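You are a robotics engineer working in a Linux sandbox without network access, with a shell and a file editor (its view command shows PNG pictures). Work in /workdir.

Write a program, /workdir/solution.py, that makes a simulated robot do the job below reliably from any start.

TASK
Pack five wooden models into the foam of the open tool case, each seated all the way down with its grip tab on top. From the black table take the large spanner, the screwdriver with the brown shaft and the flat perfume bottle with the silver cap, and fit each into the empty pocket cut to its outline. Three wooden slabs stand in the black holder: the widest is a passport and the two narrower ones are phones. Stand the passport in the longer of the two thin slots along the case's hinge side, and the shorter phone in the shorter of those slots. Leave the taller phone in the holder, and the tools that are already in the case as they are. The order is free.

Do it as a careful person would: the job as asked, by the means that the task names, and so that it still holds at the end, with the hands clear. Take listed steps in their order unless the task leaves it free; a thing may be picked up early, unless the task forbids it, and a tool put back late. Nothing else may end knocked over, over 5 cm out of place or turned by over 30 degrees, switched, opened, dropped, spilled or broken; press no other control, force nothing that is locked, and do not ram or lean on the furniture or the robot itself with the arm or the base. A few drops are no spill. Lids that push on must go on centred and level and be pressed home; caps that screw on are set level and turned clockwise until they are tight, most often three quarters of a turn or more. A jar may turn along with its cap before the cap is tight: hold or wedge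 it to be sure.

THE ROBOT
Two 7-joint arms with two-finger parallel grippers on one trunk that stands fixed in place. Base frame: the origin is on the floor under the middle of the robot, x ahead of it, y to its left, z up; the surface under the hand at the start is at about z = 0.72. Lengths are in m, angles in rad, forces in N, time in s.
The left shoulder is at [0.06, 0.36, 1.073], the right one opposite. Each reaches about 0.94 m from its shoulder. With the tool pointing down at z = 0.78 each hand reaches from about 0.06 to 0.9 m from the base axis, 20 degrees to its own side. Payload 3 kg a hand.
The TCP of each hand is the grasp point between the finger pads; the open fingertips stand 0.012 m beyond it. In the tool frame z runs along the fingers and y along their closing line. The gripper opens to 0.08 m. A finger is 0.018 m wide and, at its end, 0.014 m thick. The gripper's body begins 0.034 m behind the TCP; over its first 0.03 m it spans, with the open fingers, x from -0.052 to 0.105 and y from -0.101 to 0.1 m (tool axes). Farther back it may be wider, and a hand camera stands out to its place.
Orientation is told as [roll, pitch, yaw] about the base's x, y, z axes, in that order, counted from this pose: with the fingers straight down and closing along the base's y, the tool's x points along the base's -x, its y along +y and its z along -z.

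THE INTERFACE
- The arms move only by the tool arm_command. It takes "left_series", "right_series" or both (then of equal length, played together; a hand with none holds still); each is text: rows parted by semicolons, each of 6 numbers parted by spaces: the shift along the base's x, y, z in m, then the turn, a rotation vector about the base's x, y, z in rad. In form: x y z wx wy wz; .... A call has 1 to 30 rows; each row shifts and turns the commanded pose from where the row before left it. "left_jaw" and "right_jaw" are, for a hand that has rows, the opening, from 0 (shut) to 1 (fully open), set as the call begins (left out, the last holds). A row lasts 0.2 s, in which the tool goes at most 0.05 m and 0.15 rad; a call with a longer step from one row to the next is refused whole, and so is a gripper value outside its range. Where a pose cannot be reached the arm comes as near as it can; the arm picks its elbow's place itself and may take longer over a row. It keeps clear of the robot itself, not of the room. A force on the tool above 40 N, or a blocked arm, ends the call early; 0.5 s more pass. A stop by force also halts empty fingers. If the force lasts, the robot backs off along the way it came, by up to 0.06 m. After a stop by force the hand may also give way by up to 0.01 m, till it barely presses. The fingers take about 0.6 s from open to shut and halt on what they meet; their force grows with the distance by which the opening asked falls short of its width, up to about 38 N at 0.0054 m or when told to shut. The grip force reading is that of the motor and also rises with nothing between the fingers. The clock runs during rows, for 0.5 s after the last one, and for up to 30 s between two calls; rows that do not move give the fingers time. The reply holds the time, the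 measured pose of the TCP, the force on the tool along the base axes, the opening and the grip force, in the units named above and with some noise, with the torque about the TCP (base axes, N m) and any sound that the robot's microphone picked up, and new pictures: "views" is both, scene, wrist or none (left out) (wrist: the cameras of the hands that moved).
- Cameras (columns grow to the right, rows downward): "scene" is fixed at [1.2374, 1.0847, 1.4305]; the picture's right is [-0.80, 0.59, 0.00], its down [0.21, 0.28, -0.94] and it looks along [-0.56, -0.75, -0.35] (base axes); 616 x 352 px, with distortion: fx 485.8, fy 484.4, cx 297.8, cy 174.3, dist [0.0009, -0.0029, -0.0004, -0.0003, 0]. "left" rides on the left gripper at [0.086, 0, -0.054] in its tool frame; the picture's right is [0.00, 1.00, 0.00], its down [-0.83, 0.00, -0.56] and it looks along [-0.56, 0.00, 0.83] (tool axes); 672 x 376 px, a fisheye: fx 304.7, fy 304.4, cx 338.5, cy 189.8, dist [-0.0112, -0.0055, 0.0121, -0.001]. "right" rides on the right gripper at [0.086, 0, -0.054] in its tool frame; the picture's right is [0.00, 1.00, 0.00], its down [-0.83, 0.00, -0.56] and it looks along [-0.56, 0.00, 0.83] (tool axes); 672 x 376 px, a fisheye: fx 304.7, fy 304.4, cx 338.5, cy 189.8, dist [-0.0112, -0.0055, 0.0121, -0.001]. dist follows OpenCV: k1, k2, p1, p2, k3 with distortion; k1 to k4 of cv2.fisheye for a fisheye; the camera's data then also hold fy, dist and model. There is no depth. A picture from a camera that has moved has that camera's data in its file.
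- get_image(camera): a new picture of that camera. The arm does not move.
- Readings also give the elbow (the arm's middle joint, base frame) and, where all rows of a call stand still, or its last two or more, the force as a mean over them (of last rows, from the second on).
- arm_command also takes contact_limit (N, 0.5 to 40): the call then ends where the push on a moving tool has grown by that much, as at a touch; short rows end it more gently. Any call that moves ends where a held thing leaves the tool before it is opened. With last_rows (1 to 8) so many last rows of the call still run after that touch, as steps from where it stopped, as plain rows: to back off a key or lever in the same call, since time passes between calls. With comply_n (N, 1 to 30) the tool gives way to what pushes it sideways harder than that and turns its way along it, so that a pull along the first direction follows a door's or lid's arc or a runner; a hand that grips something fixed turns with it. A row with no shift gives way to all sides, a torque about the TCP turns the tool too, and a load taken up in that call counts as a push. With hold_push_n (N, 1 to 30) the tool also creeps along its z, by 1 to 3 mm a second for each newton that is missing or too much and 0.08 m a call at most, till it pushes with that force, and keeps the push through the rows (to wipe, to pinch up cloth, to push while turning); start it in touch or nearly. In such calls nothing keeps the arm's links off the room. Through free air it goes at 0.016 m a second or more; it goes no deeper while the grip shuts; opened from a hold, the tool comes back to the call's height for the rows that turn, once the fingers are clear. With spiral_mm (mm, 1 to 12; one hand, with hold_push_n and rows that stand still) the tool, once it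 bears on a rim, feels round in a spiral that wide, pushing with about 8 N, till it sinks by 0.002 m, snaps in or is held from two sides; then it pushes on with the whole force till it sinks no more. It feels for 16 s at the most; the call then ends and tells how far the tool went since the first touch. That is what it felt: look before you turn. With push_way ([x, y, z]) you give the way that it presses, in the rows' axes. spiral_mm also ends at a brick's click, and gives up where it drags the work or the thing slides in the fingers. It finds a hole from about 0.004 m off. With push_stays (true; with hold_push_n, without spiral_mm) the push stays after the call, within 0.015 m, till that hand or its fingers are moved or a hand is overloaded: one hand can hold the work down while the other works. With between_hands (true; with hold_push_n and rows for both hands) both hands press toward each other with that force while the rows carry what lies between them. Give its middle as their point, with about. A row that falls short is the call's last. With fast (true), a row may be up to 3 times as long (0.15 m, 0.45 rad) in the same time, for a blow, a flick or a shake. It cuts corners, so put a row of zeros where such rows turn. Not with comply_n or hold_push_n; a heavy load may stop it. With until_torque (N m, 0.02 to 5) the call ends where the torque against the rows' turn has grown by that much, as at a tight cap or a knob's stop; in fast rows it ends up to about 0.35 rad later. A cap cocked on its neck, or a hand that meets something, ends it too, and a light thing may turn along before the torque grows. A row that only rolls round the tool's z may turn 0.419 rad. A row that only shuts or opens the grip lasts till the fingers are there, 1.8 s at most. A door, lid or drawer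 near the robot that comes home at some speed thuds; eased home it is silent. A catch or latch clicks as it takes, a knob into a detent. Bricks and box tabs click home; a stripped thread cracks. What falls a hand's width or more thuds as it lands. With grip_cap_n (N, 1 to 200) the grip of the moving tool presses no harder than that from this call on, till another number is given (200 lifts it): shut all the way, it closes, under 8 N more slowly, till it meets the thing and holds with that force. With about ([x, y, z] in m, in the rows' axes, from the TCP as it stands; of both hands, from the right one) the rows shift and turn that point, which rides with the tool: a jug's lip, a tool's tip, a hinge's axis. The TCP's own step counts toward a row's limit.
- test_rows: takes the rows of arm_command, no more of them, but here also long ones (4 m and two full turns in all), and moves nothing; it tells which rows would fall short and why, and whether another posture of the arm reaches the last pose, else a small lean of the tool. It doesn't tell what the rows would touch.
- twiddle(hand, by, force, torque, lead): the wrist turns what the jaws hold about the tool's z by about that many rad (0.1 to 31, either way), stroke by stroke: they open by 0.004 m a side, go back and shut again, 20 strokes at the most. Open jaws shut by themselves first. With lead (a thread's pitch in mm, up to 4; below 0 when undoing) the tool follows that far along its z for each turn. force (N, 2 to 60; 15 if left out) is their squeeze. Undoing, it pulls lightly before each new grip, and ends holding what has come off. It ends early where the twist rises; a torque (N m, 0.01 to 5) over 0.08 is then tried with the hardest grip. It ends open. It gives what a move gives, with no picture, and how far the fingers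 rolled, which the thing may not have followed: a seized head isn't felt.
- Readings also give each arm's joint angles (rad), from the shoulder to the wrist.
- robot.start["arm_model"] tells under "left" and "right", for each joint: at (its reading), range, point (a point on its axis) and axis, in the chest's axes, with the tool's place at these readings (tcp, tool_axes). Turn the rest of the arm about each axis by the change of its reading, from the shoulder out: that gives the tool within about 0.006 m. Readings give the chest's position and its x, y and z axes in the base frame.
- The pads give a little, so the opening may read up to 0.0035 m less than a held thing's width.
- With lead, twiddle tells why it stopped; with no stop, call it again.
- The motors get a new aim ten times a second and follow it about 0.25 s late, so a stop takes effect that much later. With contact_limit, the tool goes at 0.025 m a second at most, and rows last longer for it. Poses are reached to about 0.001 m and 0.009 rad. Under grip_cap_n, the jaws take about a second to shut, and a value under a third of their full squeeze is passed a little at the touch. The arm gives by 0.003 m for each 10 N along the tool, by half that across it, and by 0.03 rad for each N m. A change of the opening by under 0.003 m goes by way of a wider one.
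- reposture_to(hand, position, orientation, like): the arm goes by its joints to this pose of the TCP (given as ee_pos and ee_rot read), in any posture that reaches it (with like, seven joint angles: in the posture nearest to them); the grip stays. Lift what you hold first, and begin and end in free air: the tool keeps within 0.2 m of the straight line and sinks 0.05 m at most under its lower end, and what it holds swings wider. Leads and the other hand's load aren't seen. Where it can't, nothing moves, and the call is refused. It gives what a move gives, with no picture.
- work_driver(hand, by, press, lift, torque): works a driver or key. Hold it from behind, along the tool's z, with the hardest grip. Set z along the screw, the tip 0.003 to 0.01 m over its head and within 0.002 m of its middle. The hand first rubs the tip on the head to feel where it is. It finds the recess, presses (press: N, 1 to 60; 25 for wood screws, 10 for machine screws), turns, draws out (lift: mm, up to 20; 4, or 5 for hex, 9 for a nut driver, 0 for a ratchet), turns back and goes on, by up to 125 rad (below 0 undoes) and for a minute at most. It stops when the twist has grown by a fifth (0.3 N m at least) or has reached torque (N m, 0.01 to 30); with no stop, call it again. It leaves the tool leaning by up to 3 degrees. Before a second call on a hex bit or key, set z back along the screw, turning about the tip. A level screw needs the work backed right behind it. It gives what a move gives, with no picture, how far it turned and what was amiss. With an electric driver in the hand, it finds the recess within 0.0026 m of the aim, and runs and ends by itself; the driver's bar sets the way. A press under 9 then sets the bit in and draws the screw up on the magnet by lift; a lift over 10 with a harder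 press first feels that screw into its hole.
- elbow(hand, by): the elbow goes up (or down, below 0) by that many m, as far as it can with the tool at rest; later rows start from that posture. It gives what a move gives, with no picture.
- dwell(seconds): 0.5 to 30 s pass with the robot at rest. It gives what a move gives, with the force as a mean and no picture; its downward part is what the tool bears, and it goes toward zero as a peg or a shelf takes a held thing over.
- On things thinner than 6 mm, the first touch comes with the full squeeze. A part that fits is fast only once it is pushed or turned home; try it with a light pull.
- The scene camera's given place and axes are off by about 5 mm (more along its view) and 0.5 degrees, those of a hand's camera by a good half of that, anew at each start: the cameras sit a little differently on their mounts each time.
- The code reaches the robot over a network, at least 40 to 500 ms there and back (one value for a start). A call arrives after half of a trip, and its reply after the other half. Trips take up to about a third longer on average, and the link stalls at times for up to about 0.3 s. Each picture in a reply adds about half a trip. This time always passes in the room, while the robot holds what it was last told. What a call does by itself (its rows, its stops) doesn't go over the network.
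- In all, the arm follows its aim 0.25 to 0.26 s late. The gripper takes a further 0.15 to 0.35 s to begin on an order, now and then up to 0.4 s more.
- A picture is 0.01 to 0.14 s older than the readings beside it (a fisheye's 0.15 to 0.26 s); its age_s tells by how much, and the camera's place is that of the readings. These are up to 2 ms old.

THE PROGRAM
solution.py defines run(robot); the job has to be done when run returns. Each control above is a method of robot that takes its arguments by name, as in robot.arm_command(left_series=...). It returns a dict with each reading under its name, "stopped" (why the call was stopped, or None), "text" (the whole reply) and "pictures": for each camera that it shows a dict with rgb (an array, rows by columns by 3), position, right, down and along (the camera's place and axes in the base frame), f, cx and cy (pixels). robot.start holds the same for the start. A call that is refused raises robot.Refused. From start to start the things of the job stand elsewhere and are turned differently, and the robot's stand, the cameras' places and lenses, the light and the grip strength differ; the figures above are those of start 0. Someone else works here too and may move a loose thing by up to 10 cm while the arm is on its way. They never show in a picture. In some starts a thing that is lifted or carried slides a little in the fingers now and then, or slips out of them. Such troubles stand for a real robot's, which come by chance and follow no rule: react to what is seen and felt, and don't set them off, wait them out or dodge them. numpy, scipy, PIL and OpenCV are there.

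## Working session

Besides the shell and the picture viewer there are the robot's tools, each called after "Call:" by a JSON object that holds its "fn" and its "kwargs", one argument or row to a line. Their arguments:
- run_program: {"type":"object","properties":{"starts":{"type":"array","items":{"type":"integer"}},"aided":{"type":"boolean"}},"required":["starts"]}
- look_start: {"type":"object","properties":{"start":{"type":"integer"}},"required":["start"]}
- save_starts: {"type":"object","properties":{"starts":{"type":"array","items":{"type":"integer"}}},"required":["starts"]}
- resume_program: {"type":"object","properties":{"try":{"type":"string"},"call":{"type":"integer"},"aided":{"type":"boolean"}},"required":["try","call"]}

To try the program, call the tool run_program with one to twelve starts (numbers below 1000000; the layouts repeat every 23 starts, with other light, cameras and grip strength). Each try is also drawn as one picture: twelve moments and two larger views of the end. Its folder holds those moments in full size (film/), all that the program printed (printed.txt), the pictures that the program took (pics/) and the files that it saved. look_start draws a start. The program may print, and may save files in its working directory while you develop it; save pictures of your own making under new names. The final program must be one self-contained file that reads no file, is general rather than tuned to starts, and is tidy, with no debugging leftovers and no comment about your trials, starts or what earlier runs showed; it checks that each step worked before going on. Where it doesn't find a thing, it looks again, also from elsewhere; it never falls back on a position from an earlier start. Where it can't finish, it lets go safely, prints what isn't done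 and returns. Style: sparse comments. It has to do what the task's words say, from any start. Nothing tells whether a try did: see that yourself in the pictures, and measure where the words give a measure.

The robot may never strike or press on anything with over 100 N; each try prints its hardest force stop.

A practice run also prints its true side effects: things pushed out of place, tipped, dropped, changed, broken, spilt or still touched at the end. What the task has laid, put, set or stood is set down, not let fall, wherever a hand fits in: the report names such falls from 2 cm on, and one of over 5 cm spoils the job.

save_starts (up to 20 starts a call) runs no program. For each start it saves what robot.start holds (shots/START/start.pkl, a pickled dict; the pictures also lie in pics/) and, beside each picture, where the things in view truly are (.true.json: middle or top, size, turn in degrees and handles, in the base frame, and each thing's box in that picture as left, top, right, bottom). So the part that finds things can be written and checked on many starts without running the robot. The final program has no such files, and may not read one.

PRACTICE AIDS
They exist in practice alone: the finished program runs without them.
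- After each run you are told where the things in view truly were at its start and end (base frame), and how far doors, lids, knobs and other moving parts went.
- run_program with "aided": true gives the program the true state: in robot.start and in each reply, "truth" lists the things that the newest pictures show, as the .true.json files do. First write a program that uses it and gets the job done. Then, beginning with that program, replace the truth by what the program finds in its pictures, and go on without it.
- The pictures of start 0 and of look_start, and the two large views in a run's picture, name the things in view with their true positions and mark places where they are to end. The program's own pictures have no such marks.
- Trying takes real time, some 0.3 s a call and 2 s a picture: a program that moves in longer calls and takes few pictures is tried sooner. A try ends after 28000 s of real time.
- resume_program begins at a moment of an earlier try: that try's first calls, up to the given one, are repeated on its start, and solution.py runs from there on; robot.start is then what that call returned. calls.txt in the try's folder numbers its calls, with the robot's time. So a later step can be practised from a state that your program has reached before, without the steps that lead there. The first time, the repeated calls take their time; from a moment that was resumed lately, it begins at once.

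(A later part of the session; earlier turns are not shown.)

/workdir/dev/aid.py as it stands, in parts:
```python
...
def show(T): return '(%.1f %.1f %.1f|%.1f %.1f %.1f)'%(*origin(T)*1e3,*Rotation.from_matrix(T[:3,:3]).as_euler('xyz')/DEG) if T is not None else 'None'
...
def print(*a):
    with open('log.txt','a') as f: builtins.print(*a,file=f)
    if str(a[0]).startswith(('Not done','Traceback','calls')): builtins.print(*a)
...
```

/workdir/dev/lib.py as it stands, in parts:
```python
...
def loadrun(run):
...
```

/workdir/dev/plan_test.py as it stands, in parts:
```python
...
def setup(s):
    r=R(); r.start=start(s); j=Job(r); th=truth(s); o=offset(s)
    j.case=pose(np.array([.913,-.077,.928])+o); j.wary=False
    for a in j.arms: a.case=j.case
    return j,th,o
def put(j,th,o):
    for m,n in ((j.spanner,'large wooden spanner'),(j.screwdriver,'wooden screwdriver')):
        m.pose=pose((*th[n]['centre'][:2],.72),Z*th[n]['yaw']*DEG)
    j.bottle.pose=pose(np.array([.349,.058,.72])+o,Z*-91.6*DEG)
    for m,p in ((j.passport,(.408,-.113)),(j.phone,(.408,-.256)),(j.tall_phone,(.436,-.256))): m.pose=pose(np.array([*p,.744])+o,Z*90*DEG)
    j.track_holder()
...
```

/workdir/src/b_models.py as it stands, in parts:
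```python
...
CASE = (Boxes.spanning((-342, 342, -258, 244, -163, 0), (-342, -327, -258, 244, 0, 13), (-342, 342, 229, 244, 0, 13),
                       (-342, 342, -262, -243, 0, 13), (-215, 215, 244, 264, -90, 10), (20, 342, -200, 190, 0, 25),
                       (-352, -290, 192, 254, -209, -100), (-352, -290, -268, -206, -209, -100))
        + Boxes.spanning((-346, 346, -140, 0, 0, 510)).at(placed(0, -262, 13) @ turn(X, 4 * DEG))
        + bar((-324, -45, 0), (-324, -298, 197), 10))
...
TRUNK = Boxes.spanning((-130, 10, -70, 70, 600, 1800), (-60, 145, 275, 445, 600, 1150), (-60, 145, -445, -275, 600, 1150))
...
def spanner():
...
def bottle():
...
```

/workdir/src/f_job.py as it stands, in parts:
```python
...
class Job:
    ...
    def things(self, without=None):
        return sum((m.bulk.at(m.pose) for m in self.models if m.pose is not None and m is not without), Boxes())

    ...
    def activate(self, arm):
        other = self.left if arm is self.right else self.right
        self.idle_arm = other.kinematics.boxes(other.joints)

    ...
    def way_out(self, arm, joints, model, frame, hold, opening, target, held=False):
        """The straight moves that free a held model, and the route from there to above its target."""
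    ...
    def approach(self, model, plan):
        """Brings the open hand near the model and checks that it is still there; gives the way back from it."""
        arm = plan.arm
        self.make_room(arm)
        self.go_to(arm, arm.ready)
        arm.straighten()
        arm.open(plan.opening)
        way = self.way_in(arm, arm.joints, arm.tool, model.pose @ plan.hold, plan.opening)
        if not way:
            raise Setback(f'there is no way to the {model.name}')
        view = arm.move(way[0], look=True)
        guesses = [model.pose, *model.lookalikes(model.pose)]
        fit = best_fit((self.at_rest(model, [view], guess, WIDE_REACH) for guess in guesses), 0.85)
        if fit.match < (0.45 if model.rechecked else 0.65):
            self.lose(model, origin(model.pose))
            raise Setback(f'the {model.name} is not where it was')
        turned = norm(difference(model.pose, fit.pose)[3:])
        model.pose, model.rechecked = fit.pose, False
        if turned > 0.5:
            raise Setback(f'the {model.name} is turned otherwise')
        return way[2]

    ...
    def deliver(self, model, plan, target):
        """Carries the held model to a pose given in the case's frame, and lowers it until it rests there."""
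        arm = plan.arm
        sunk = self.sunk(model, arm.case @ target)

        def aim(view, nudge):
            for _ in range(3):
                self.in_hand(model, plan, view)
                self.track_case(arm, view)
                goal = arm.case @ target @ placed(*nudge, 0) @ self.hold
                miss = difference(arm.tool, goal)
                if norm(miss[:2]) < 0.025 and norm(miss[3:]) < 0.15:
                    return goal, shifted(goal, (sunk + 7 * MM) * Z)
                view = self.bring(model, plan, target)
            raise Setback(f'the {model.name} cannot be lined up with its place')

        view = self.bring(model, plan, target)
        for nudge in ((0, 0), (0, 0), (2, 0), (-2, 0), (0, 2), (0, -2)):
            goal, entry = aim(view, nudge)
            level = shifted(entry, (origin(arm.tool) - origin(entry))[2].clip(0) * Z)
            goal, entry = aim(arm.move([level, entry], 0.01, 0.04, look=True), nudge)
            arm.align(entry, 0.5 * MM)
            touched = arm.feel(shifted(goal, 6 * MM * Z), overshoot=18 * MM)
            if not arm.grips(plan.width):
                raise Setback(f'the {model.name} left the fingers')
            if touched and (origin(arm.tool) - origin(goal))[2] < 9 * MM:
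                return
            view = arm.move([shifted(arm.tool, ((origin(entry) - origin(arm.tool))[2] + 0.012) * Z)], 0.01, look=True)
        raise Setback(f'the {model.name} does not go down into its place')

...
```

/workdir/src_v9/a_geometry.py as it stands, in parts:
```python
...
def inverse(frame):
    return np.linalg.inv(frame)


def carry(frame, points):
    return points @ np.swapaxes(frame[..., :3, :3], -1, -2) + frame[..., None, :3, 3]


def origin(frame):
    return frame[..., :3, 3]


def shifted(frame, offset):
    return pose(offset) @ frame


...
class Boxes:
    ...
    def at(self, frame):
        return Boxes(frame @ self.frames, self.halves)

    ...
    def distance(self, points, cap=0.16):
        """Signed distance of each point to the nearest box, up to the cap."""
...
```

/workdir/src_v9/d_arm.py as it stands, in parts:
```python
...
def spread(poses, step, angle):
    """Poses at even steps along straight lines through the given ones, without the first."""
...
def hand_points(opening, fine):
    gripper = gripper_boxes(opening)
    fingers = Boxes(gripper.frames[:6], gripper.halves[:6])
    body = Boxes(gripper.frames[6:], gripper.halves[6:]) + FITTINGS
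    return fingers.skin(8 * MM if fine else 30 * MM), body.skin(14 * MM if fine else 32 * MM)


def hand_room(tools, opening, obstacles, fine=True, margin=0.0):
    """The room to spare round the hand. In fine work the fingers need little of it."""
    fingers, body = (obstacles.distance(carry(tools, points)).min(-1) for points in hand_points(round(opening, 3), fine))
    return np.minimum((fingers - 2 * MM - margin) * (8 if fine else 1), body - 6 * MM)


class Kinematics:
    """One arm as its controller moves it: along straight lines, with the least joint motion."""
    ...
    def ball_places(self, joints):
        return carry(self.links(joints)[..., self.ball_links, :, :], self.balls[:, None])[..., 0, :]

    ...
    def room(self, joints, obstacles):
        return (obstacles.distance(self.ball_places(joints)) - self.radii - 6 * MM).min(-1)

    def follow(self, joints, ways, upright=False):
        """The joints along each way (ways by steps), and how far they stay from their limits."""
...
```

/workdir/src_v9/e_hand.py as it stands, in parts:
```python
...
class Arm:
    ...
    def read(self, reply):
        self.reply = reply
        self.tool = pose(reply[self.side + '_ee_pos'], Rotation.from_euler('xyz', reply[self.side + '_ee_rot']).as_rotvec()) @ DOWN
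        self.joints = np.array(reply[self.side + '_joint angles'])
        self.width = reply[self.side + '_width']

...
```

Call:
{"fn": "run_program", "kwargs": {
  "starts": [3,4,5,6,7,8],
  "aided": true
}}

```text
start 3: the program ran to its end; ended at 1456 s after 525 calls; force stops 2, the hardest at 40 N; side effects: phone tipped; phone was pushed out of place; passport was dropped, not set down; screwdriver was dropped, not set down; picture: runs/010_start3/film.png
truly, at the start (base frame, m): large wooden spanner middle [0.432, 0.201, 0.738], turned -77.0 degrees; large spanner pocket top [0.738, -0.018, 0.912], turned 1.0 degrees; wooden screwdriver middle [0.296, 0.229, 0.746], turned -84.0 degrees; screwdriver pocket top [0.726, 0.055, 0.898], turned 180.0 degrees; wooden passport middle [0.358, -0.113, 0.817], turned -90.0 degrees; passport pocket top [0.664, -0.229, 0.843], turned 0.0 degrees; small wooden phone middle [0.358, -0.256, 0.818], turned -90.0 degrees; wooden perfume bottle middle [0.299, 0.058, 0.744], turned -73.0 degrees; perfume pocket top [0.656, -0.158, 0.904], turned -90.0 degrees; near stay link middle [0.542, -0.316, 1.077], turned to -0.0 degrees (shut 0.0, open 178.0); near stay arm middle [0.538, -0.194, 0.982], turned to -0.0 degrees (shut -4.0, open 175.0); tool case lid middle [0.863, -0.429, 1.197], turned to 93.9 degrees (shut 0.0, open 94.0); near case latch middle [0.683, 0.176, 0.888], turned to 176.0 degrees (shut 0.0, open 176.0)
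truly, at the end (base frame, m): large wooden spanner middle [0.738, -0.02, 0.931], turned 1.0 degrees; large spanner pocket top [0.738, -0.018, 0.912], turned 1.0 degrees; wooden screwdriver middle [0.725, 0.056, 0.925], turned 180.0 degrees; screwdriver pocket top [0.726, 0.055, 0.898], turned 180.0 degrees; wooden passport middle [0.461, -0.208, 0.726], turned 174.0 degrees; small wooden phone middle [0.357, -0.089, 0.825], turned -90.0 degrees; wooden perfume bottle middle [0.655, -0.153, 0.928], turned 93.0 degrees; perfume pocket top [0.656, -0.158, 0.904], turned -90.0 degrees; near stay link middle [0.542, -0.316, 1.077], turned to -0.0 degrees (shut 0.0, open 178.0)
truly, parts that move: near stay link turns from 0 (shut) to 178 (open) degrees: -0 at the start, -0 to -0 on the way, -0 at the end; near stay arm turns from -4 (shut) to 175 (open) degrees: -0 at the start, -0 to -0 on the way, -0 at the end; tool case lid turns from 0 (shut) to 94 (open) degrees: 93.9 at the start, 93.9 to 93.9 on the way, 93.9 at the end; near case latch turns from 0 (shut) to 176 (open) degrees: 176 at the start, 176 to 176 on the way, 176 at the end; far case latch turns from 0 (shut) to 176 (open) degrees: 176 at the start, 176 to 176 on the way, 176 at the end; far stay arm turns from -4 (shut) to 175 (open) degrees: -0 at the start, -0 to -0 on the way, -0 at the end; far stay link turns from 0 (shut) to 178 (open) degrees: -0 at the start, -0 to -0 on the way, -0 at the end
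Not done: the passport is not packed (no grip serves to move the passport).
Not done: the short phone is not packed (no grip serves to move the short phone).
Not done: the large spanner is not packed (no grip serves to move the large spanner).
calls 525 pictures 189 cpu 325 clock 1455.9 wall 2710 per call/s/pic [1.13 0.97 1.61]

start 4: the program ran to its end; ended at 1334 s after 480 calls; force stops 3, the hardest at 62 N; side effects: phone was pushed out of place; passport was dropped, not set down; picture: runs/010_start4/film.png
truly, at the start (base frame, m): large wooden spanner middle [0.469, -0.088, 0.738], turned -93.0 degrees; large spanner pocket top [0.738, -0.118, 0.912], turned 1.0 degrees; wooden screwdriver middle [0.303, 0.278, 0.746], turned 165.0 degrees; screwdriver pocket top [0.726, -0.045, 0.898], turned 180.0 degrees; wooden passport middle [0.358, -0.212, 0.817], turned -90.0 degrees; passport pocket top [0.664, -0.329, 0.843], turned 0.0 degrees; small wooden phone middle [0.358, -0.356, 0.818], turned -90.0 degrees; phone pocket top [0.771, -0.328, 0.818], turned 0.0 degrees; wooden perfume bottle middle [0.299, -0.041, 0.744], turned -73.0 degrees; perfume pocket top [0.657, -0.258, 0.904], turned -90.0 degrees; near stay link middle [0.542, -0.416, 1.077], turned to -0.0 degrees (shut 0.0, open 178.0); near stay arm middle [0.538, -0.294, 0.982], turned to -0.0 degrees (shut -4.0, open 175.0); near case latch middle [0.683, 0.076, 0.888], turned to 176.0 degrees (shut 0.0, open 176.0); large wooden phone middle [0.386, -0.356, 0.832], turned -90.0 degrees; slotted holder middle [0.37, -0.28, 0.759], turned -90.0 degrees; wooden torch middle [0.993, -0.044, 0.921], turned 180.0 degrees
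truly, at the end (base frame, m): large wooden spanner middle [0.469, -0.088, 0.738], turned -93.0 degrees; large spanner pocket top [0.738, -0.118, 0.912], turned 1.0 degrees; wooden screwdriver middle [0.726, -0.045, 0.925], turned -180.0 degrees; screwdriver pocket top [0.726, -0.045, 0.898], turned -180.0 degrees; wooden passport middle [0.359, -0.195, 0.833], turned -90.0 degrees; passport pocket top [0.664, -0.329, 0.843], turned 0.0 degrees; small wooden phone middle [0.352, -0.356, 0.819], turned -90.0 degrees; phone pocket top [0.771, -0.328, 0.818], turned 0.0 degrees; wooden perfume bottle middle [0.659, -0.256, 0.928], turned 98.0 degrees; perfume pocket top [0.657, -0.258, 0.904], turned -90.0 degrees; near stay link middle [0.542, -0.416, 1.077], turned to -0.0 degrees (shut 0.0, open 178.0); large wooden phone middle [0.357, -0.351, 0.879], turned -90.0 degrees; near stay arm middle [0.538, -0.294, 0.982], turned to -0.0 degrees (shut -4.0, open 175.0)
truly, parts that move: near stay link turns from 0 (shut) to 178 (open) degrees: -0 at the start, -0 to -0 on the way, -0 at the end; near stay arm turns from -4 (shut) to 175 (open) degrees: -0 at the start, -0 to -0 on the way, -0 at the end; near case latch turns from 0 (shut) to 176 (open) degrees: 176 at the start, 176 to 176 on the way, 176 at the end; tool case lid turns from 0 (shut) to 94 (open) degrees: 93.9 at the start, 93.9 to 93.9 on the way, 93.9 at the end; far case latch turns from 0 (shut) to 176 (open) degrees: 176 at the start, 176 to 176 on the way, 176 at the end
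Not done: the passport is not packed (the fingers missed the passport).
Not done: the short phone is not packed (the way to the short phone is not free).
Not done: the large spanner is not packed (no grip serves to move the large spanner).
calls 480 pictures 167 cpu 308 clock 1333.8 wall 2412 per call/s/pic [1.14 0.86 1.99]

start 5: the program ran to its end; ended at 752 s after 224 calls; force stops 0; side effects: none; picture: runs/010_start5/film.png
truly, at the start (base frame, m): large wooden spanner middle [0.434, 0.134, 0.738], turned 13.0 degrees; large spanner pocket top [0.788, -0.068, 0.912], turned 1.0 degrees; wooden screwdriver middle [0.353, 0.34, 0.746], turned 154.0 degrees; screwdriver pocket top [0.776, 0.005, 0.898], turned 180.0 degrees; wooden passport middle [0.408, -0.162, 0.817], turned -90.0 degrees; small wooden phone middle [0.408, -0.306, 0.818], turned -90.0 degrees; wooden perfume bottle middle [0.349, 0.009, 0.744], turned -73.0 degrees; perfume pocket top [0.707, -0.208, 0.904], turned -90.0 degrees; near stay link middle [0.592, -0.366, 1.077], turned to -0.0 degrees (shut 0.0, open 178.0); near stay arm middle [0.588, -0.244, 0.982], turned to -0.0 degrees (shut -4.0, open 175.0); large wooden phone middle [0.436, -0.306, 0.832], turned -90.0 degrees; near case latch middle [0.733, 0.126, 0.888], turned to 176.0 degrees (shut 0.0, open 176.0); tool case lid middle [0.913, -0.479, 1.197], turned to 93.9 degrees (shut 0.0, open 94.0); slotted holder middle [0.42, -0.23, 0.759], turned -90.0 degrees
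truly, at the end (base frame, m): large wooden spanner middle [0.789, -0.068, 0.931], turned 0.0 degrees; large spanner pocket top [0.788, -0.068, 0.912], turned 1.0 degrees; wooden screwdriver middle [0.777, 0.005, 0.925], turned -180.0 degrees; screwdriver pocket top [0.776, 0.005, 0.898], turned -180.0 degrees; wooden passport middle [0.661, -0.26, 1.002], turned -15.0 degrees; small wooden phone middle [0.408, -0.142, 0.822], turned -91.0 degrees; wooden perfume bottle middle [0.706, -0.203, 0.928], turned 92.0 degrees; near stay link middle [0.592, -0.366, 1.077], turned to -0.0 degrees (shut 0.0, open 178.0)
truly, parts that move: near stay link turns from 0 (shut) to 178 (open) degrees: -0 at the start, -0 to -0 on the way, -0 at the end; near stay arm turns from -4 (shut) to 175 (open) degrees: -0 at the start, -0 to -0 on the way, -0 at the end; near case latch turns from 0 (shut) to 176 (open) degrees: 176 at the start, 176 to 176 on the way, 176 at the end; tool case lid turns from 0 (shut) to 94 (open) degrees: 93.9 at the start, 93.9 to 93.9 on the way, 93.9 at the end; far case latch turns from 0 (shut) to 176 (open) degrees: 176 at the start, 176 to 176 on the way, 176 at the end
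Not done: the passport is not packed (the fingers missed the passport).
Not done: the short phone is not packed (it does not lie in its seat).
calls 224 pictures 92 cpu 163 clock 752.3 wall 1128 per call/s/pic [0.89 0.72 1.67]

start 6: the program ran to its end; ended at 618 s after 206 calls; force stops 0; side effects: passport was dropped, not set down; screwdriver was dropped, not set down; spanner case was dropped, not set down; picture: runs/010_start6/film.png
truly, at the start (base frame, m): large wooden spanner middle [0.303, 0.245, 0.738], turned -81.0 degrees; large spanner pocket top [0.788, -0.068, 0.912], turned 1.0 degrees; wooden screwdriver middle [0.498, 0.485, 0.746], turned 179.0 degrees; screwdriver pocket top [0.776, 0.005, 0.898], turned 180.0 degrees; wooden passport middle [0.408, -0.162, 0.817], turned -90.0 degrees; small wooden phone middle [0.408, -0.306, 0.818], turned -90.0 degrees; wooden perfume bottle middle [0.349, 0.009, 0.744], turned -73.0 degrees; perfume pocket top [0.707, -0.208, 0.904], turned -90.0 degrees; near stay link middle [0.592, -0.366, 1.077], turned to -0.0 degrees (shut 0.0, open 178.0); near stay arm middle [0.588, -0.244, 0.982], turned to -0.0 degrees (shut -4.0, open 175.0); near case latch middle [0.733, 0.126, 0.888], turned to 176.0 degrees (shut 0.0, open 176.0); large wooden phone middle [0.436, -0.306, 0.832], turned -90.0 degrees
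truly, at the end (base frame, m): large wooden spanner middle [0.789, -0.07, 0.931], turned 0.0 degrees; large spanner pocket top [0.788, -0.068, 0.912], turned 1.0 degrees; wooden screwdriver middle [0.777, 0.006, 0.925], turned 180.0 degrees; screwdriver pocket top [0.776, 0.005, 0.898], turned -180.0 degrees; wooden passport middle [0.715, -0.278, 0.917], turned 0.0 degrees; small wooden phone middle [0.819, -0.278, 0.893], turned 0.0 degrees; wooden perfume bottle middle [0.705, -0.203, 0.928], turned 92.0 degrees; perfume pocket top [0.707, -0.208, 0.904], turned -90.0 degrees; near stay link middle [0.592, -0.366, 1.077], turned to -0.0 degrees (shut 0.0, open 178.0)
truly, parts that move: near stay link turns from 0 (shut) to 178 (open) degrees: -0 at the start, -0 to -0 on the way, -0 at the end; near stay arm turns from -4 (shut) to 175 (open) degrees: -0 at the start, -0 to -0 on the way, -0 at the end; near case latch turns from 0 (shut) to 176 (open) degrees: 176 at the start, 176 to 176 on the way, 176 at the end; tool case lid turns from 0 (shut) to 94 (open) degrees: 93.9 at the start, 93.9 to 93.9 on the way, 93.9 at the end; far stay link turns from 0 (shut) to 178 (open) degrees: -0 at the start, -0 to -0 on the way, -0 at the end; far stay arm turns from -4 (shut) to 175 (open) degrees: -0 at the start, -0 to -0 on the way, -0 at the end; far case latch turns from 0 (shut) to 176 (open) degrees: 176 at the start, 176 to 176 on the way, 176 at the end
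calls 206 pictures 73 cpu 126 clock 618.1 wall 1008 per call/s/pic [0.88 0.82 1.71]

start 7: the program ran to its end; ended at 1056 s after 372 calls; force stops 0; side effects: passport was dropped, not set down; spanner case was dropped, not set down; screwdriver was dropped, not set down; picture: runs/010_start7/film.png
truly, at the start (base frame, m): large wooden spanner middle [0.446, 0.196, 0.738], turned 120.0 degrees; large spanner pocket top [0.788, -0.118, 0.912], turned 1.0 degrees; wooden screwdriver middle [0.504, 0.444, 0.746], turned 25.0 degrees; screwdriver pocket top [0.776, -0.045, 0.898], turned 180.0 degrees; wooden passport middle [0.408, -0.212, 0.817], turned -90.0 degrees; small wooden phone middle [0.408, -0.356, 0.818], turned -90.0 degrees; wooden perfume bottle middle [0.349, -0.041, 0.744], turned -73.0 degrees; perfume pocket top [0.707, -0.258, 0.904], turned -90.0 degrees; near stay link middle [0.592, -0.416, 1.077], turned to -0.0 degrees (shut 0.0, open 178.0); near stay arm middle [0.588, -0.294, 0.982], turned to -0.0 degrees (shut -4.0, open 175.0); near case latch middle [0.733, 0.076, 0.888], turned to 176.0 degrees (shut 0.0, open 176.0); large wooden phone middle [0.436, -0.356, 0.832], turned -90.0 degrees; slotted holder middle [0.42, -0.28, 0.759], turned -90.0 degrees
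truly, at the end (base frame, m): large wooden spanner middle [0.788, -0.118, 0.931], turned 0.0 degrees; large spanner pocket top [0.788, -0.118, 0.912], turned 1.0 degrees; wooden screwdriver middle [0.775, -0.045, 0.925], turned 180.0 degrees; wooden passport middle [0.716, -0.329, 0.917], turned 0.0 degrees; small wooden phone middle [0.824, -0.328, 0.893], turned 0.0 degrees; wooden perfume bottle middle [0.706, -0.254, 0.928], turned 92.0 degrees; perfume pocket top [0.707, -0.258, 0.904], turned -90.0 degrees; near stay link middle [0.592, -0.416, 1.077], turned to -0.0 degrees (shut 0.0, open 178.0); near stay arm middle [0.588, -0.294, 0.982], turned to -0.0 degrees (shut -4.0, open 175.0)
truly, parts that move: near stay link turns from 0 (shut) to 178 (open) degrees: -0 at the start, -0 to -0 on the way, -0 at the end; near stay arm turns from -4 (shut) to 175 (open) degrees: -0 at the start, -0 to -0 on the way, -0 at the end; near case latch turns from 0 (shut) to 176 (open) degrees: 176 at the start, 176 to 176 on the way, 176 at the end; tool case lid turns from 0 (shut) to 94 (open) degrees: 93.9 at the start, 93.9 to 93.9 on the way, 93.9 at the end
calls 372 pictures 125 cpu 286 clock 1055.8 wall 1720 per call/s/pic [0.75 0.82 1.89]

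start 8: the program ran to its end; ended at 634 s after 180 calls; force stops 0; side effects: none; picture: runs/010_start8/film.png
truly, at the start (base frame, m): large wooden spanner middle [0.442, 0.117, 0.738], turned -70.0 degrees; large spanner pocket top [0.738, -0.118, 0.912], turned 1.0 degrees; wooden screwdriver middle [0.315, 0.314, 0.746], turned -166.0 degrees; screwdriver pocket top [0.726, -0.045, 0.898], turned 180.0 degrees; wooden passport middle [0.358, -0.212, 0.817], turned -90.0 degrees; small wooden phone middle [0.358, -0.356, 0.818], turned -90.0 degrees; wooden perfume bottle middle [0.299, -0.041, 0.744], turned -73.0 degrees; perfume pocket top [0.657, -0.258, 0.904], turned -90.0 degrees; near stay link middle [0.542, -0.416, 1.077], turned to -0.0 degrees (shut 0.0, open 178.0); near stay arm middle [0.538, -0.294, 0.982], turned to -0.0 degrees (shut -4.0, open 175.0); large wooden phone middle [0.386, -0.356, 0.832], turned -90.0 degrees; slotted holder middle [0.37, -0.28, 0.759], turned -90.0 degrees; perfume bottle cap middle [0.298, -0.078, 0.732], turned 71.0 degrees; near case latch middle [0.683, 0.076, 0.888], turned to 176.0 degrees (shut 0.0, open 176.0)
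truly, at the end (base frame, m): large wooden spanner middle [0.527, 0.048, 0.959], turned -50.0 degrees; large spanner pocket top [0.738, -0.118, 0.912], turned 1.0 degrees; wooden screwdriver middle [0.727, -0.045, 0.925], turned -180.0 degrees; screwdriver pocket top [0.726, -0.045, 0.898], turned -180.0 degrees; wooden passport middle [0.637, -0.393, 0.953], turned 5.0 degrees; small wooden phone middle [0.744, -0.245, 0.933], turned -108.0 degrees; wooden perfume bottle middle [0.657, -0.255, 0.928], turned 92.0 degrees; perfume pocket top [0.657, -0.258, 0.904], turned -90.0 degrees; near stay link middle [0.542, -0.416, 1.077], turned to -0.0 degrees (shut 0.0, open 178.0); near stay arm middle [0.538, -0.294, 0.982], turned to -0.0 degrees (shut -4.0, open 175.0); large wooden phone middle [0.386, -0.356, 0.832], turned -90.0 degrees
truly, parts that move: near stay link turns from 0 (shut) to 178 (open) degrees: -0 at the start, -0 to -0 on the way, -0 at the end; near stay arm turns from -4 (shut) to 175 (open) degrees: -0 at the start, -0 to -0 on the way, -0 at the end; near case latch turns from 0 (shut) to 176 (open) degrees: 176 at the start, 176 to 176 on the way, 176 at the end; tool case lid turns from 0 (shut) to 94 (open) degrees: 93.9 at the start, 93.9 to 93.9 on the way, 93.9 at the end; far case latch turns from 0 (shut) to 176 (open) degrees: 176 at the start, 176 to 176 on the way, 176 at the end
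Not done: the passport is not packed (no grip serves to move the passport).
Not done: the short phone is not packed (no grip serves to move the short phone).
Not done: the large spanner is not packed (no grip serves to move the large spanner).
calls 180 pictures 66 cpu 220 clock 634.4 wall 1004 per call/s/pic [1.05 0.66 1.81]
```

```bash
cd /workdir; python dev/digest.py 010_start3 010_start4 | grep -vE '^ F1[89]/6v' | sed 's/the large spanner/SP/g; s/the short phone/PH/g; s/the passport/PP/g; s/the screwdriver/SD/g; s/the perfume bottle/BO/g; s/does not go down into its place/NOTDOWN/g; s/is not where it was/GONE/g; s/![0-9]* left the tool//g; s/ thud//g; s/  */ /g' | cut -c1-210 | awk '/^==/{n=0} {if(n++<26)print}'
```

```text
== 010_start3 
 P18 bottle l w7 -20 t73 !29 DROP at [ 0.61 -0.11 1.06] 
 F36/2v@0.93 ottle 0.98 ;
 P36 ssport r w7 5 t140 !47 DROP at [ 0.42 -0.13 1.17] 
 F52/2v@0.72 sport 0.93 ; !52 NO PLAN passport (-393.6 -59.0 -201.1|91.0 0.2 -5.9) cpu 8
 P52 phone l w41 -20 stage t180 !64 DROP at [ 0.36 -0.13 1.08] 
 F71/2v@0.72 phone 0.69 e7;
 P71 phone r w7 -0 t245 !79 the fingers missed PH
 P79 phone r w7 20 t266 !86 the fingers missed PH
 P86 phone r w7 -20 t285 !89 PH GONE
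 F92/2v@0.72 phone 0.82 e165;phone 0.82 e190;
 P92 phone r w7 5 t306 feel107:T29.2 feel113:T27.8 feel119:T25.7 feel125:T27.3 feel131:T30.2 !132 the right arm fell short !132 PH cannot be carried in this grip !132 PH cannot be carried in this grip feel133:T
 P135 driver r w7 30 t422 !144 DROP at [0.51 0.18 1.11] 
 F151/2v@0.93 river NONE 0.46 ;
 F153/2v@0.72 river 0.92 ;
 P153 driver l w7 10 t484 !162 SD cannot be carried in this grip !162 SD cannot be carried in this grip !162 SD cannot be carried in this grip feel163:T252.4
 P165 driver l w7 -10 t548
 P180 panner l w7 -15 t580 !188 DROP at [ 0.72 -0. 1. ] 
 F195/2v@0.93 anner 0.96 e21; !195 NO PLAN large spanner (-125.3 55.6 0.2|-179.9 0.0 1.1) cpu 8 !196 NO PLAN passport (-393.2 -58.5 -201.6|90.9 0.2 -5.9) cpu 9
 P196 phone r w7 -20 t641 !207 the right arm fell short !208 the right arm fell short
 P217 phone r w7 25 t699 feel232:T26.7 feel238:T26.4 feel244:T26.8 feel250:T26.6 feel256:T26.9 feel262:T27.2 !263 PH NOTDOWN !266 the right arm fell short !267 the right arm fell short feel269:T273.3
 P271 phone r w41 15 t827 feel286:T27.7 feel292:T27.9 feel298:T27.4 feel304:T27.2 feel310:T27.1 feel316:T27.1 !317 PH NOTDOWN
 P326 phone r w7 -0 t952 feel341:T29.4 feel347:T50.3 feel353:T30.1 feel359:T30.6 feel365:T30.4 feel371:T35.1 !372 PH NOTDOWN
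 P380 phone r w7 -0 t1064 feel396:T28.8 feel402:T25.2 feel408:T30.6 !409 the right arm fell short !409 PH cannot be carried in this grip !409 PH cannot be carried in this grip feel410:T272.3 !412 NO PLAN large 
 P413 phone r w7 -20 t1166 feel426:T29.4 feel432:T30.1 feel438:T31.4 feel444:T29.1 feel450:T30.7 feel456:T31.2 !457 PH NOTDOWN STOP 460 stopped in row 5 (right hand): the force on the too !460 stopped in row 5 
 P467 phone r w41 -0 t1299 feel483:T27.4 feel489:T27.1 feel495:T27.5 feel499:T27.0 feel505:T26.1 feel511:T26.8 !512 PH NOTDOWN STOP 515 stopped in row 5 (right hand): the force on the too !515 stopped in row 5 
== 010_start4 
 P18 bottle r w7 20 t75 !28 DROP at [ 0.3 -0.03 1.02] 
 P31 bottle r w7 20 t123 !33 BO GONE
 F36/2v@0.72 ottle 0.98 ;
 P36 bottle r w7 20 t142
 P52 ssport r w7 20 t184 !59 DROP at [ 0.36 -0.21 1.06] 
 P62 ssport r w7 20 t205 feel78:T84.4 !80 PP cannot be carried in this grip feel87:T57.2 feel93:T57.7 feel99:T57.1 feel105:T58.1 STOP 109 stopped in row 1 (right hand): the force on the too !109 stopped in row 
 F145/2v@0.72 sport 0.65 e29;
 P145 ssport r w7 25 t345 !154 the fingers missed PP
 P154 ssport r w7 5 t367 !156 PP GONE
 F159/2v@0.72 sport 0.68 e16;phone 0.87 ;phone 0.88 ;
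 P159 ssport r w7 -0 t386 !167 the fingers missed PP !167 NO PLAN short phone (-503.9 -179.9 -183.4|-0.4 -0.0 90.0) cpu 7
 P167 driver r w7 10 t412 !175 DROP at [0.45 0.2 1.06] 
 F181/2v@0.72 river 0.81 ;
 P181 driver r w7 15 t456 !199 NO PLAN large spanner (-394.0 87.0 -208.1|0.0 -0.0 -92.8) cpu 11
 P200 ssport r w7 10 t522 !203 PP GONE
 F206/2v@0.72 sport 0.75 e28;phone 0.88 ;phone 0.89 ;
 P206 ssport r w47 20 t543 !209 PP GONE
 F212/2v@0.72 sport 0.69 e33;phone 0.88 ;phone 0.89 ;
 P212 ssport r w7 5 t568 !220 the fingers missed PP
 P220 ssport r w7 25 t594 !222 PP GONE
 F225/2v@0.72 sport 0.72 e26;phone 0.88 ;phone 0.9 ;
 P225 ssport r w47 15 t613 !228 PP GONE
 F231/2v@0.72 sport 0.74 e30;phone 0.88 ;phone 0.87 ; !231 NO PLAN short phone (-504.3 -179.6 -184.1|-0.0 0.0 89.7) cpu 8
 P231 panner r w56 -10 t638 feel236:T10.0 !237 the fingers missed SP
 P237 panner r w56 -10 t673 feel242:T7.6 !243 the fingers missed SP
```

```bash
cd /workdir && cat > dev/dg.sh <<'E'
python /workdir/dev/digest.py "$@" | grep -vE '^ F1[89]/6v' | sed 's/the large spanner/SP/g; s/the short phone/PH/g; s/the passport/PP/g; s/the screwdriver/SD/g; s/the perfume bottle/BO/g; s/does not go down into its place/NOTDOWN/g; s/is not where it was/GONE/g; s/cannot be carried in this grip/NOCARRY/g; s/![0-9]* left the tool//g; s/ thud//g; s/  */ /g' | cut -c1-${W:-170} | awk -v N=${N:-22} '/^==/{n=0} {if(n++<N)print}'
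E
chmod +x dev/dg.sh; dev/dg.sh 010_start5 010_start6 010_start7 010_start8
```

```text
== 010_start5 
 P18 bottle r w7 20 t76 !29 DROP at [0.35 0.02 1. ] 
 P32 bottle r w7 20 t126
 P47 ssport r w7 5 t160 !56 DROP at [ 0.64 -0.25 1.18] 
 F61/2v@0.93 sport NONE 0.42 ;
 F63/2v@0.72 sport NONE 0.48 ;
 F70/6v@0.72 sport NONE 0.05 ;
 F72/2v@0.93 sport NONE 0.26 ;
 F80/12v@0.72 sport NONE 0.04 ;
 F82/2v@0.93 sport NONE 0.28 ;
 P82 phone l w41 -20 stage t307 !92 DROP at [ 0.41 -0.16 1.03] 
 F99/2v@0.93 sport NONE 0.46 ;phone 0.61 e411;
 F101/2v@0.72 sport 0.74 e261;
 P101 driver r w7 30 t372 !109 DROP at [0.41 0.31 0.99] 
 P112 driver r w7 30 t400
 P128 panner r w7 5 t440 !136 DROP at [ 0.72 -0.03 1.03] 
 F142/2v@0.93 anner 0.65 ;
 P142 panner r w7 5 t484
 P159 ssport r w7 -0 t531 !162 PP GONE
 F165/2v@0.72 sport 0.62 e258;
 P165 ssport r w7 -0 t552 !172 the fingers missed PP
 P172 ssport r w7 20 t570 !174 PP GONE
== 010_start6 
 P18 bottle r w7 20 t75 !30 DROP at [ 0.66 -0.16 1.06] 
 F36/2v@0.93 ottle 0.94 ;
 P36 bottle r w7 20 t136
 P51 ssport r w7 5 t170 !61 DROP at [ 0.43 -0.17 1.14] 
 P64 ssport r w7 5 t196 !66 PP GONE
 F69/2v@0.72 sport NONE 0.7 ;phone 0.87 ;phone 0.86 ;
 F76/6v@0.72 sport 0.9 ;
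 P76 ssport r w7 -0 t249
 P95 phone l w41 -20 stage t297 !107 DROP at [ 0.41 -0.16 0.97] 
 F114/2v@0.72 phone 0.86 ;
 P114 phone r w7 10 t353
 P129 driver l w7 25 t393 !142 DROP at [0.59 0.43 0.93] 
 P145 driver l w7 25 t430 !147 SD GONE
 F150/2v@0.72 river 0.94 ;
 P150 driver l w7 30 t455
 P168 panner r w7 5 t505 !179 DROP at [0.49 0.13 1.04] 
 F186/2v@0.72 anner 0.94 ;
 P186 panner r w56 -20 t553
 calls 206 pictures 73 cpu 126 clock 618.1 wall 1008
== 010_start7 
 P19 bottle r w7 20 t75 !31 DROP at [ 0.35 -0.03 1.05] 
 P34 bottle r w7 20 t124 !36 BO GONE
 F39/2v@0.72 ottle 0.96 ;
 P39 bottle r w7 20 t143
 P54 ssport r w7 5 t181 !61 DROP at [ 0.41 -0.21 1.07] 
 P64 ssport r w7 5 t203
 P82 phone l w41 -20 stage t242 cpu49 feel100:T55.6 feel104:T55.5 feel110:T55.6 feel116:T55.9 feel122:T55.9 feel128:T55.9 !129 PH NOTDOWN !131 DROP at [ 0.41 -0.36 0.97] 
 P134 phone l w41 35 stage t358
 P152 phone r w7 10 t401 feel167:T110.2 feel173:T109.7 feel179:T108.7
 P188 driver l w7 35 t469 !199 SD NOCARRY !200 stopped in row 17 (left hand): the held thing left the tool; the c
 P201 driver l w7 35 t510 !207 SD NOCARRY !208 DROP at [0.46 0.43 0.97] 
 P211 driver l w7 35 t542 !213 SD GONE
 F216/2v@0.72 river 0.95 ;
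 P216 driver l w7 35 t562 !223 SD NOCARRY
 P232 driver l w7 35 t607 !242 stopped in row 4 (left hand): the held thing left the tool; the co
 P243 panner r w7 -0 t635 !252 DROP at [0.45 0.2 0.88] 
 P255 panner r w7 -0 t659 !257 SP GONE
 F261/2v@0.72 anner 0.91 ;
 P261 panner r w7 -0 t685
 P280 bottle r w7 20 t737 !282 BO GONE
 F285/2v@0.93 ottle 0.89 ;
== 010_start8 
 P18 bottle r w7 20 t75 !30 DROP at [ 0.3 -0.03 1.05] 
 P33 bottle r w7 20 t126 !35 BO GONE
 F38/2v@0.72 ottle 0.97 ;
 P38 bottle r w7 20 t145
 P53 ssport r w7 20 t183 !64 DROP at [ 0.61 -0.31 1.16] 
 F69/2v@0.93 sport 0.77 e19; !69 NO PLAN passport (-230.4 -144.6 6.3|90.0 -0.0 5.9) cpu 9
 P69 phone l w41 -20 stage t222
 P86 phone r w7 20 t283 !96 DROP at [ 0.59 -0.28 1.19] 
 F101/2v@0.93 phone 0.99 e3; !101 NO PLAN short phone (-186.8 -43.7 3.0|90.3 -0.5 72.4) cpu 10
 P101 driver r w7 10 t324 !111 DROP at [0.56 0.16 1.1 ] 
 F117/2v@0.72 river 0.81 e24;
 P117 driver l w51 -35 stage t378 !121 SD GONE
 F124/2v@0.72 river 0.85 ;
 P124 driver l w51 -35 stage t409
 P140 driver l w7 25 t451
 P157 panner r w7 10 t489 !169 DROP at [0.49 0.08 1.04] 
 F176/2v@0.93 anner 0.83 e22; !176 NO PLAN large spanner (-337.5 222.8 27.5|179.1 0.2 -50.2) cpu 14 !177 NO PLAN passport (-229.5 -145.0 6.3|90.0 -0.0 6.0) cpu 8 !177 NO 
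 Not done: PP is not packed (no grip serves to move PP).
 Not done: PH is not packed (no grip serves to move PH).
 Not done: SP is not packed (no grip serves to move SP).
 calls 180 pictures 66 cpu 220 clock 634.4 wall 1004
```

```bash
cd /workdir && awk '$2>=231 && $2<=243' runs/010_start4/log.txt | grep -vE '^FOUND' | cut -c1-165 | head -12; echo; awk '$2>=92 && $2<=104' runs/010_start7/log.txt | cut -c1-165 | grep -v ' m 0.[0-4]' | head -14; echo;  awk '$2>=160 && $2<=167' runs/010_start7/log.txt | cut -c1-165 | grep -v ' m 0.[0-4]' | head -8; echo; awk '$2>=190 && $2<=200' runs/010_start7/log.txt | cut -c1-165 | grep -v ' m 0.[0-4]' | head -8
```

```text
SETBACK 231 NO PLAN short phone (-504.3 -179.6 -184.1|-0.0 0.0 89.7) cpu 8
PLAN 231 large spanner right w56 yaw 90 tilt -10 (-124.4 58.9 -16.0|0.0 0.0 0.6) t 638.2 cpu 4
  fit 234  spanner (469.5 -87.9 719.5|0.1 0.1 -92.9) m 0.77 n 491 moved 1.1 1.0 -0.3 0.1 -0.1 -0.0 true-est [-0.5 -0.1 -0. ] yaw -93.0 tilt 0
  fit 234  spanner (469.5 -87.9 719.5|0.1 0.1 -92.9) m 0.77 n 491 moved 1.6 10.9 -0.3 0.1 -0.1 -0.0 true-est [-0.5 -0.1 -0. ] yaw -93.0 tilt 0
  fit 234  spanner (469.5 -87.9 719.5|0.1 0.1 -92.9) m 0.77 n 491 moved 0.6 -9.0 -0.3 0.1 -0.1 -0.0 true-est [-0.5 -0.1 -0. ] yaw -93.0 tilt 0
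  fit 234  spanner (468.1 -106.1 719.7|0.0 -0.1 -92.8) m 0.35 n 493 moved 0.6 2.7 -0.1 -0.0 -0.0 0.1 true-est [ 0.9 18.1 -0.2] yaw -93.0 tilt 0
  fit 234  spanner (469.8 -105.9 718.4|1.0 0.5 -92.6) m 0.44 n 490 moved 1.7 0.2 -1.3 0.5 -1.0 0.2 true-est [-0.4 18.1  1.1] yaw -93.0 tilt 0
  fit 234  spanner (469.9 -75.9 719.6|0.1 -0.1 -92.9) m 0.42 n 491 moved 0.4 -7.0 -0.2 0.0 -0.1 -0.0 true-est [ -0.9 -12.2  -0.1] yaw -93.0 tilt 0
  fit 234  spanner (469.8 -88.1 719.3|0.7 0.2 -92.8) m 0.86 n 491 moved -0.1 -12.2 -0.3 0.2 -0.6 0.1 true-est [-0.6  0.1  0.2] yaw -93.0 tilt 0
   feel 236 True 2.5 4.6 10.0 0.3 -0.8 0.1 [-0.6, -0.2, -0.4]
SETBACK 237 the fingers missed the large spanner
PLAN 237 large spanner right w56 yaw 90 tilt -10 (-124.4 58.9 -16.0|0.0 0.0 0.6) t 672.9 cpu 4

   shut 92 0.0414 43.7 [-0.2, 0.2, 0.0]
  fit 93 rt phone (408.5 -355.9 744.4|-0.1 0.2 91.3) m 0.69 n 136 moved -1.0 0.0 0.4 -0.1 0.2 1.8 true-est [-0.3 -0.3  0.3] yaw -90.0 tilt 0
  fit 93 rt phone (408.9 -356.0 744.5|-0.4 0.2 91.2) m 0.53 n 181 moved -20.9 0.1 -1.4 -0.2 8.0 1.7 true-est [-0.4 -0.3  0.2] yaw -90.0 tilt 0
  fit 93 rt phone (408.3 -356.0 744.4|-0.0 0.2 91.3) m 0.68 n 136 moved 19.3 -0.1 -0.6 -0.1 -7.7 1.8 true-est [-0.3 -0.2  0.3] yaw -90.0 tilt 0
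  fit 94 rt phone (409.3 -356.0 873.1|-0.5 0.1 90.4) m 0.88 n 206 moved 1.0 -0.0 0.1 0.0 -0.3 -0.8 true-est [-0.7 -0.1 -0.4] yaw -90.0 tilt 0
  fit 95 rt phone (412.2 -209.6 825.7|-0.6 0.4 89.2) m 0.92 n 206 moved -0.1 -0.0 -0.0 -0.0 -0.1 0.4 true-est [-0.4  0.1 -0. ] yaw -92.0 tilt 0
   case 95 22.5 -7.9 0.0 -0.0 -0.0 -1.1
  fit 96 rt phone (434.6 -211.2 805.0|-0.0 0.1 88.2) m 0.89 n 206 moved -0.1 0.0 0.1 -0.1 -0.1 -0.6 true-est [-0.5  0.1 -0.3] yaw -92.0 tilt 1
   case 96 -0.2 2.5 -0.0 0.0 -0.0 -0.2
   feel 100 True -0.1 0.5 55.6 0.2 -0.1 -0.0 [-0.2, 0.5, -0.1]
  fit 101 rt phone (433.7 -204.1 817.7|-0.2 -0.2 89.1) m 0.89 n 206 moved 0.0 0.1 0.0 0.1 -0.0 0.6 true-est [-0.5  0.5 -0. ] yaw -92.0 tilt 1
  fit 102 rt phone (433.7 -205.5 806.5|0.1 0.2 88.0) m 0.86 n 207 moved -0.1 -0.0 -0.0 -0.1 0.1 -0.6 true-est [-0.8  0.2  0.2] yaw -92.0 tilt 1
   feel 104 True 0.6 0.1 55.5 0.2 -0.1 0.0 [1.1, 0.5, 0.6]

  fit 160 rt phone (411.5 -213.0 743.6|-0.1 -0.7 90.1) m 0.91 n 114 moved -0.8 1.4 -0.3 0.6 0.4 0.2 true-est [-0.4 -0.1  0.1] yaw -90.0 tilt 0
  fit 162 rt phone (840.6 -331.0 948.3|-0.6 0.2 179.2) m 0.88 n 162 moved 1.1 2.0 -4.3 0.7 -0.3 0.1 true-est [-0.4 -0.2 -1.6] yaw -1.0 tilt 1
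   case 162 -1.2 6.6 -0.0 -0.0 -0.0 0.9
  fit 163 rt phone (840.7 -327.7 933.2|-0.2 -0.1 -179.8) m 0.95 n 162 moved -0.1 -0.2 -1.3 -0.1 0.0 0.0 true-est [ 0.1 -0.1  0.5] yaw 0.0 tilt 0
   case 163 -1.1 0.9 0.0 0.0 0.0 0.2
   feel 167 True -0.3 -0.8 110.2 0.0 0.1 -0.1 [0.9, -0.9, -0.1]

   call 192 reposture_to
  fit 194 ewdriver (504.6 444.1 720.2|0.0 0.0 24.5) m 0.93 n 195 moved 0.1 -0.2 0.1 -0.0 0.0 -0.3 true-est [-0.6 -0.1 -0.7] yaw 25.0 tilt 0
   shut 198 0.0067 43.7 [0.4, -0.2, 0.4]
  fit 199 ewdriver (503.5 443.8 719.6|0.1 1.0 24.4) m 0.91 n 77 moved -1.1 -0.3 -0.5 -0.3 0.9 -0.1 true-est [0.  0.1 0.9] yaw 24.0 tilt 0
SETBACK 199 the screwdriver cannot be carried in this grip
   STOP 200 stopped in row 17 (left hand): the held thing left the tool; the commanded pose is now the [0.4512, 0.4219, 1.0247] [0.3275, -0.5568, 1.2214]
   SOUND 200 ['heard: thud']
SETBACK 200 stopped in row 17 (left hand): the held thing left the tool; the commanded pose is now the measured 
```

```bash
cd /workdir/dev && cat > t23.py <<'E'
from plan_test import *
def state(run,s,call):
    cams,cases,V,F=loadrun(run)
    j,th,o=setup(s); put(j,th,o)
    n,views,g,p=[f for f in F if f[1][0].call==call][0]; v=views[0]
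    for a in j.arms: a.read(v.reply); a.case=cases[a.side]
    a=j.left if v.h=='left' else j.right; j.activate(a)
    return j,a,p,v
for run,s,call in (('010_start7',7,199),('010_start3',3,162)):
    j,a,p,v=state(run,s,call); m=j.screwdriver; m.pose=p; hold=inverse(p)@a.tool; j.bottle.pose=j.case@j.bottle.seat
    print(s,a.joints,show(hold))
    K=a.kinematics; l0,r0=Kinematics.line,Kinematics.route; cnt=[0]
    def line(self,joints,poses,opening,obstacles,**k):
        r=l0(self,joints,poses,opening,obstacles,**k); way=spread(poses,.01,.05); (tr,),(pl,)=self.follow(joints,way[None]); cnt[0]+=1
        if cnt[0]<4: print(' line',r is not None,'play %.3f arm %.4f hand %.4f'%(pl.min(),self.room(tr,obstacles).min(),hand_room(way,opening,obstacles+TRUNK).min()),tr[-1])
        return r
    def route(self,*a,**k): r=r0(self,*a,**k); print(' route',bool(r),end=''); return r
    Kinematics.line,Kinematics.route=line,route
    print(bool(j.way_out(a,a.joints,m,p,hold,.031,a.case@m.seat,held=True))); Kinematics.line,Kinematics.route=l0,r0
j,a,p,v=state('010_start4',4,234); j.spanner.pose=p
T=shifted(a.tool,origin(p)+[0,0,.045]-origin(a.tool)); tr,pl=a.kinematics.follow(a.joints,spread([a.tool,T],.01,.05)[None]); q=tr[0,-1]
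print(show(a.tool),q); B=a.kinematics.ball_places(q)
for name,ob in (('case',CASE.at(j.case)),('holder',j.holder),('things',j.things(j.spanner)),('trunk',TRUNK)):
    print(name,((ob.distance(B)-a.kinematics.radii)*1e3).round(),[round(ob.distance(carry(T,x)).min()*1e3) for x in hand_points(.072,True)])
E
OMP_NUM_THREADS=1 python t23.py; grep -E '^23[4-7]\b' ../runs/010_start4/calls.txt | cut -c1-260
```

```text
7 [ 0.07  0.5  -0.26  2.27  0.29  1.02 -0.01] (-57.7 0.2 50.6 | -179.97 -34.05 179.82)
 line True play 1.258 arm 0.0790 hand 0.0561 [ 0.11 -0.03 -0.32  2.19  0.11  1.58  0.18]
 route True line True play 0.332 arm 0.0790 hand 0.0170 [ 0.36  1.04  0.28  0.95 -0.76  0.73 -2.24]
True
3 [ 0.4   0.84  0.02  1.02 -0.09  1.13 -2.7 ] (-74.7 -0.1 48.8 | 179.84 -0.54 -179.81)
 line True play 0.347 arm 0.0790 hand 0.0943 [ 0.4   0.83  0.02  0.95 -0.09  1.21 -2.71]
 route False line False play -0.200 arm 0.0790 hand 0.0954 [ 0.41  0.86  0.    0.66 -0.07  1.46 -2.73]
 line True play 0.235 arm 0.0790 hand 0.0954 [ 0.4   0.84  0.02  0.84 -0.08  1.31 -2.71]
 route False route False route False route False route False route False route False route False route False route False route FalseFalse
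(467.7 -90.2 812.7 | -179.71 9.97 177.42) [ 0.25  0.5   0.23  2.37 -1.01  0.23  1.47]
case [ 85.  85.  85.  85.  96.  96.  96.  96. 104. 118. 120. 118. 105.  48.  85.  29.  35.  48.  66.] [40, 6]
holder [ 85.  85.  85.  85.  96.  96.  96.  96. 104. 118. 120. 118.  99. 105. 105.  92. 110. 110. 110.] [37, 14]
things [ 85.  85.  85.  85.  96.  96.  96.  96. 104. 118. 117.  77.  15.  44.  21.  75.  87. 105. 110.] [88, 38]
trunk [-27.  58.  85.  85.  96.  96.  96.  96. 104. 118. 120. 118. 105. 105. 105. 110. 110. 110. 110.] [160, 160]
234 667.5 s arm_command
235 669.4 s arm_command
236 671.5 s arm_command
237 672.9 s arm_command
```

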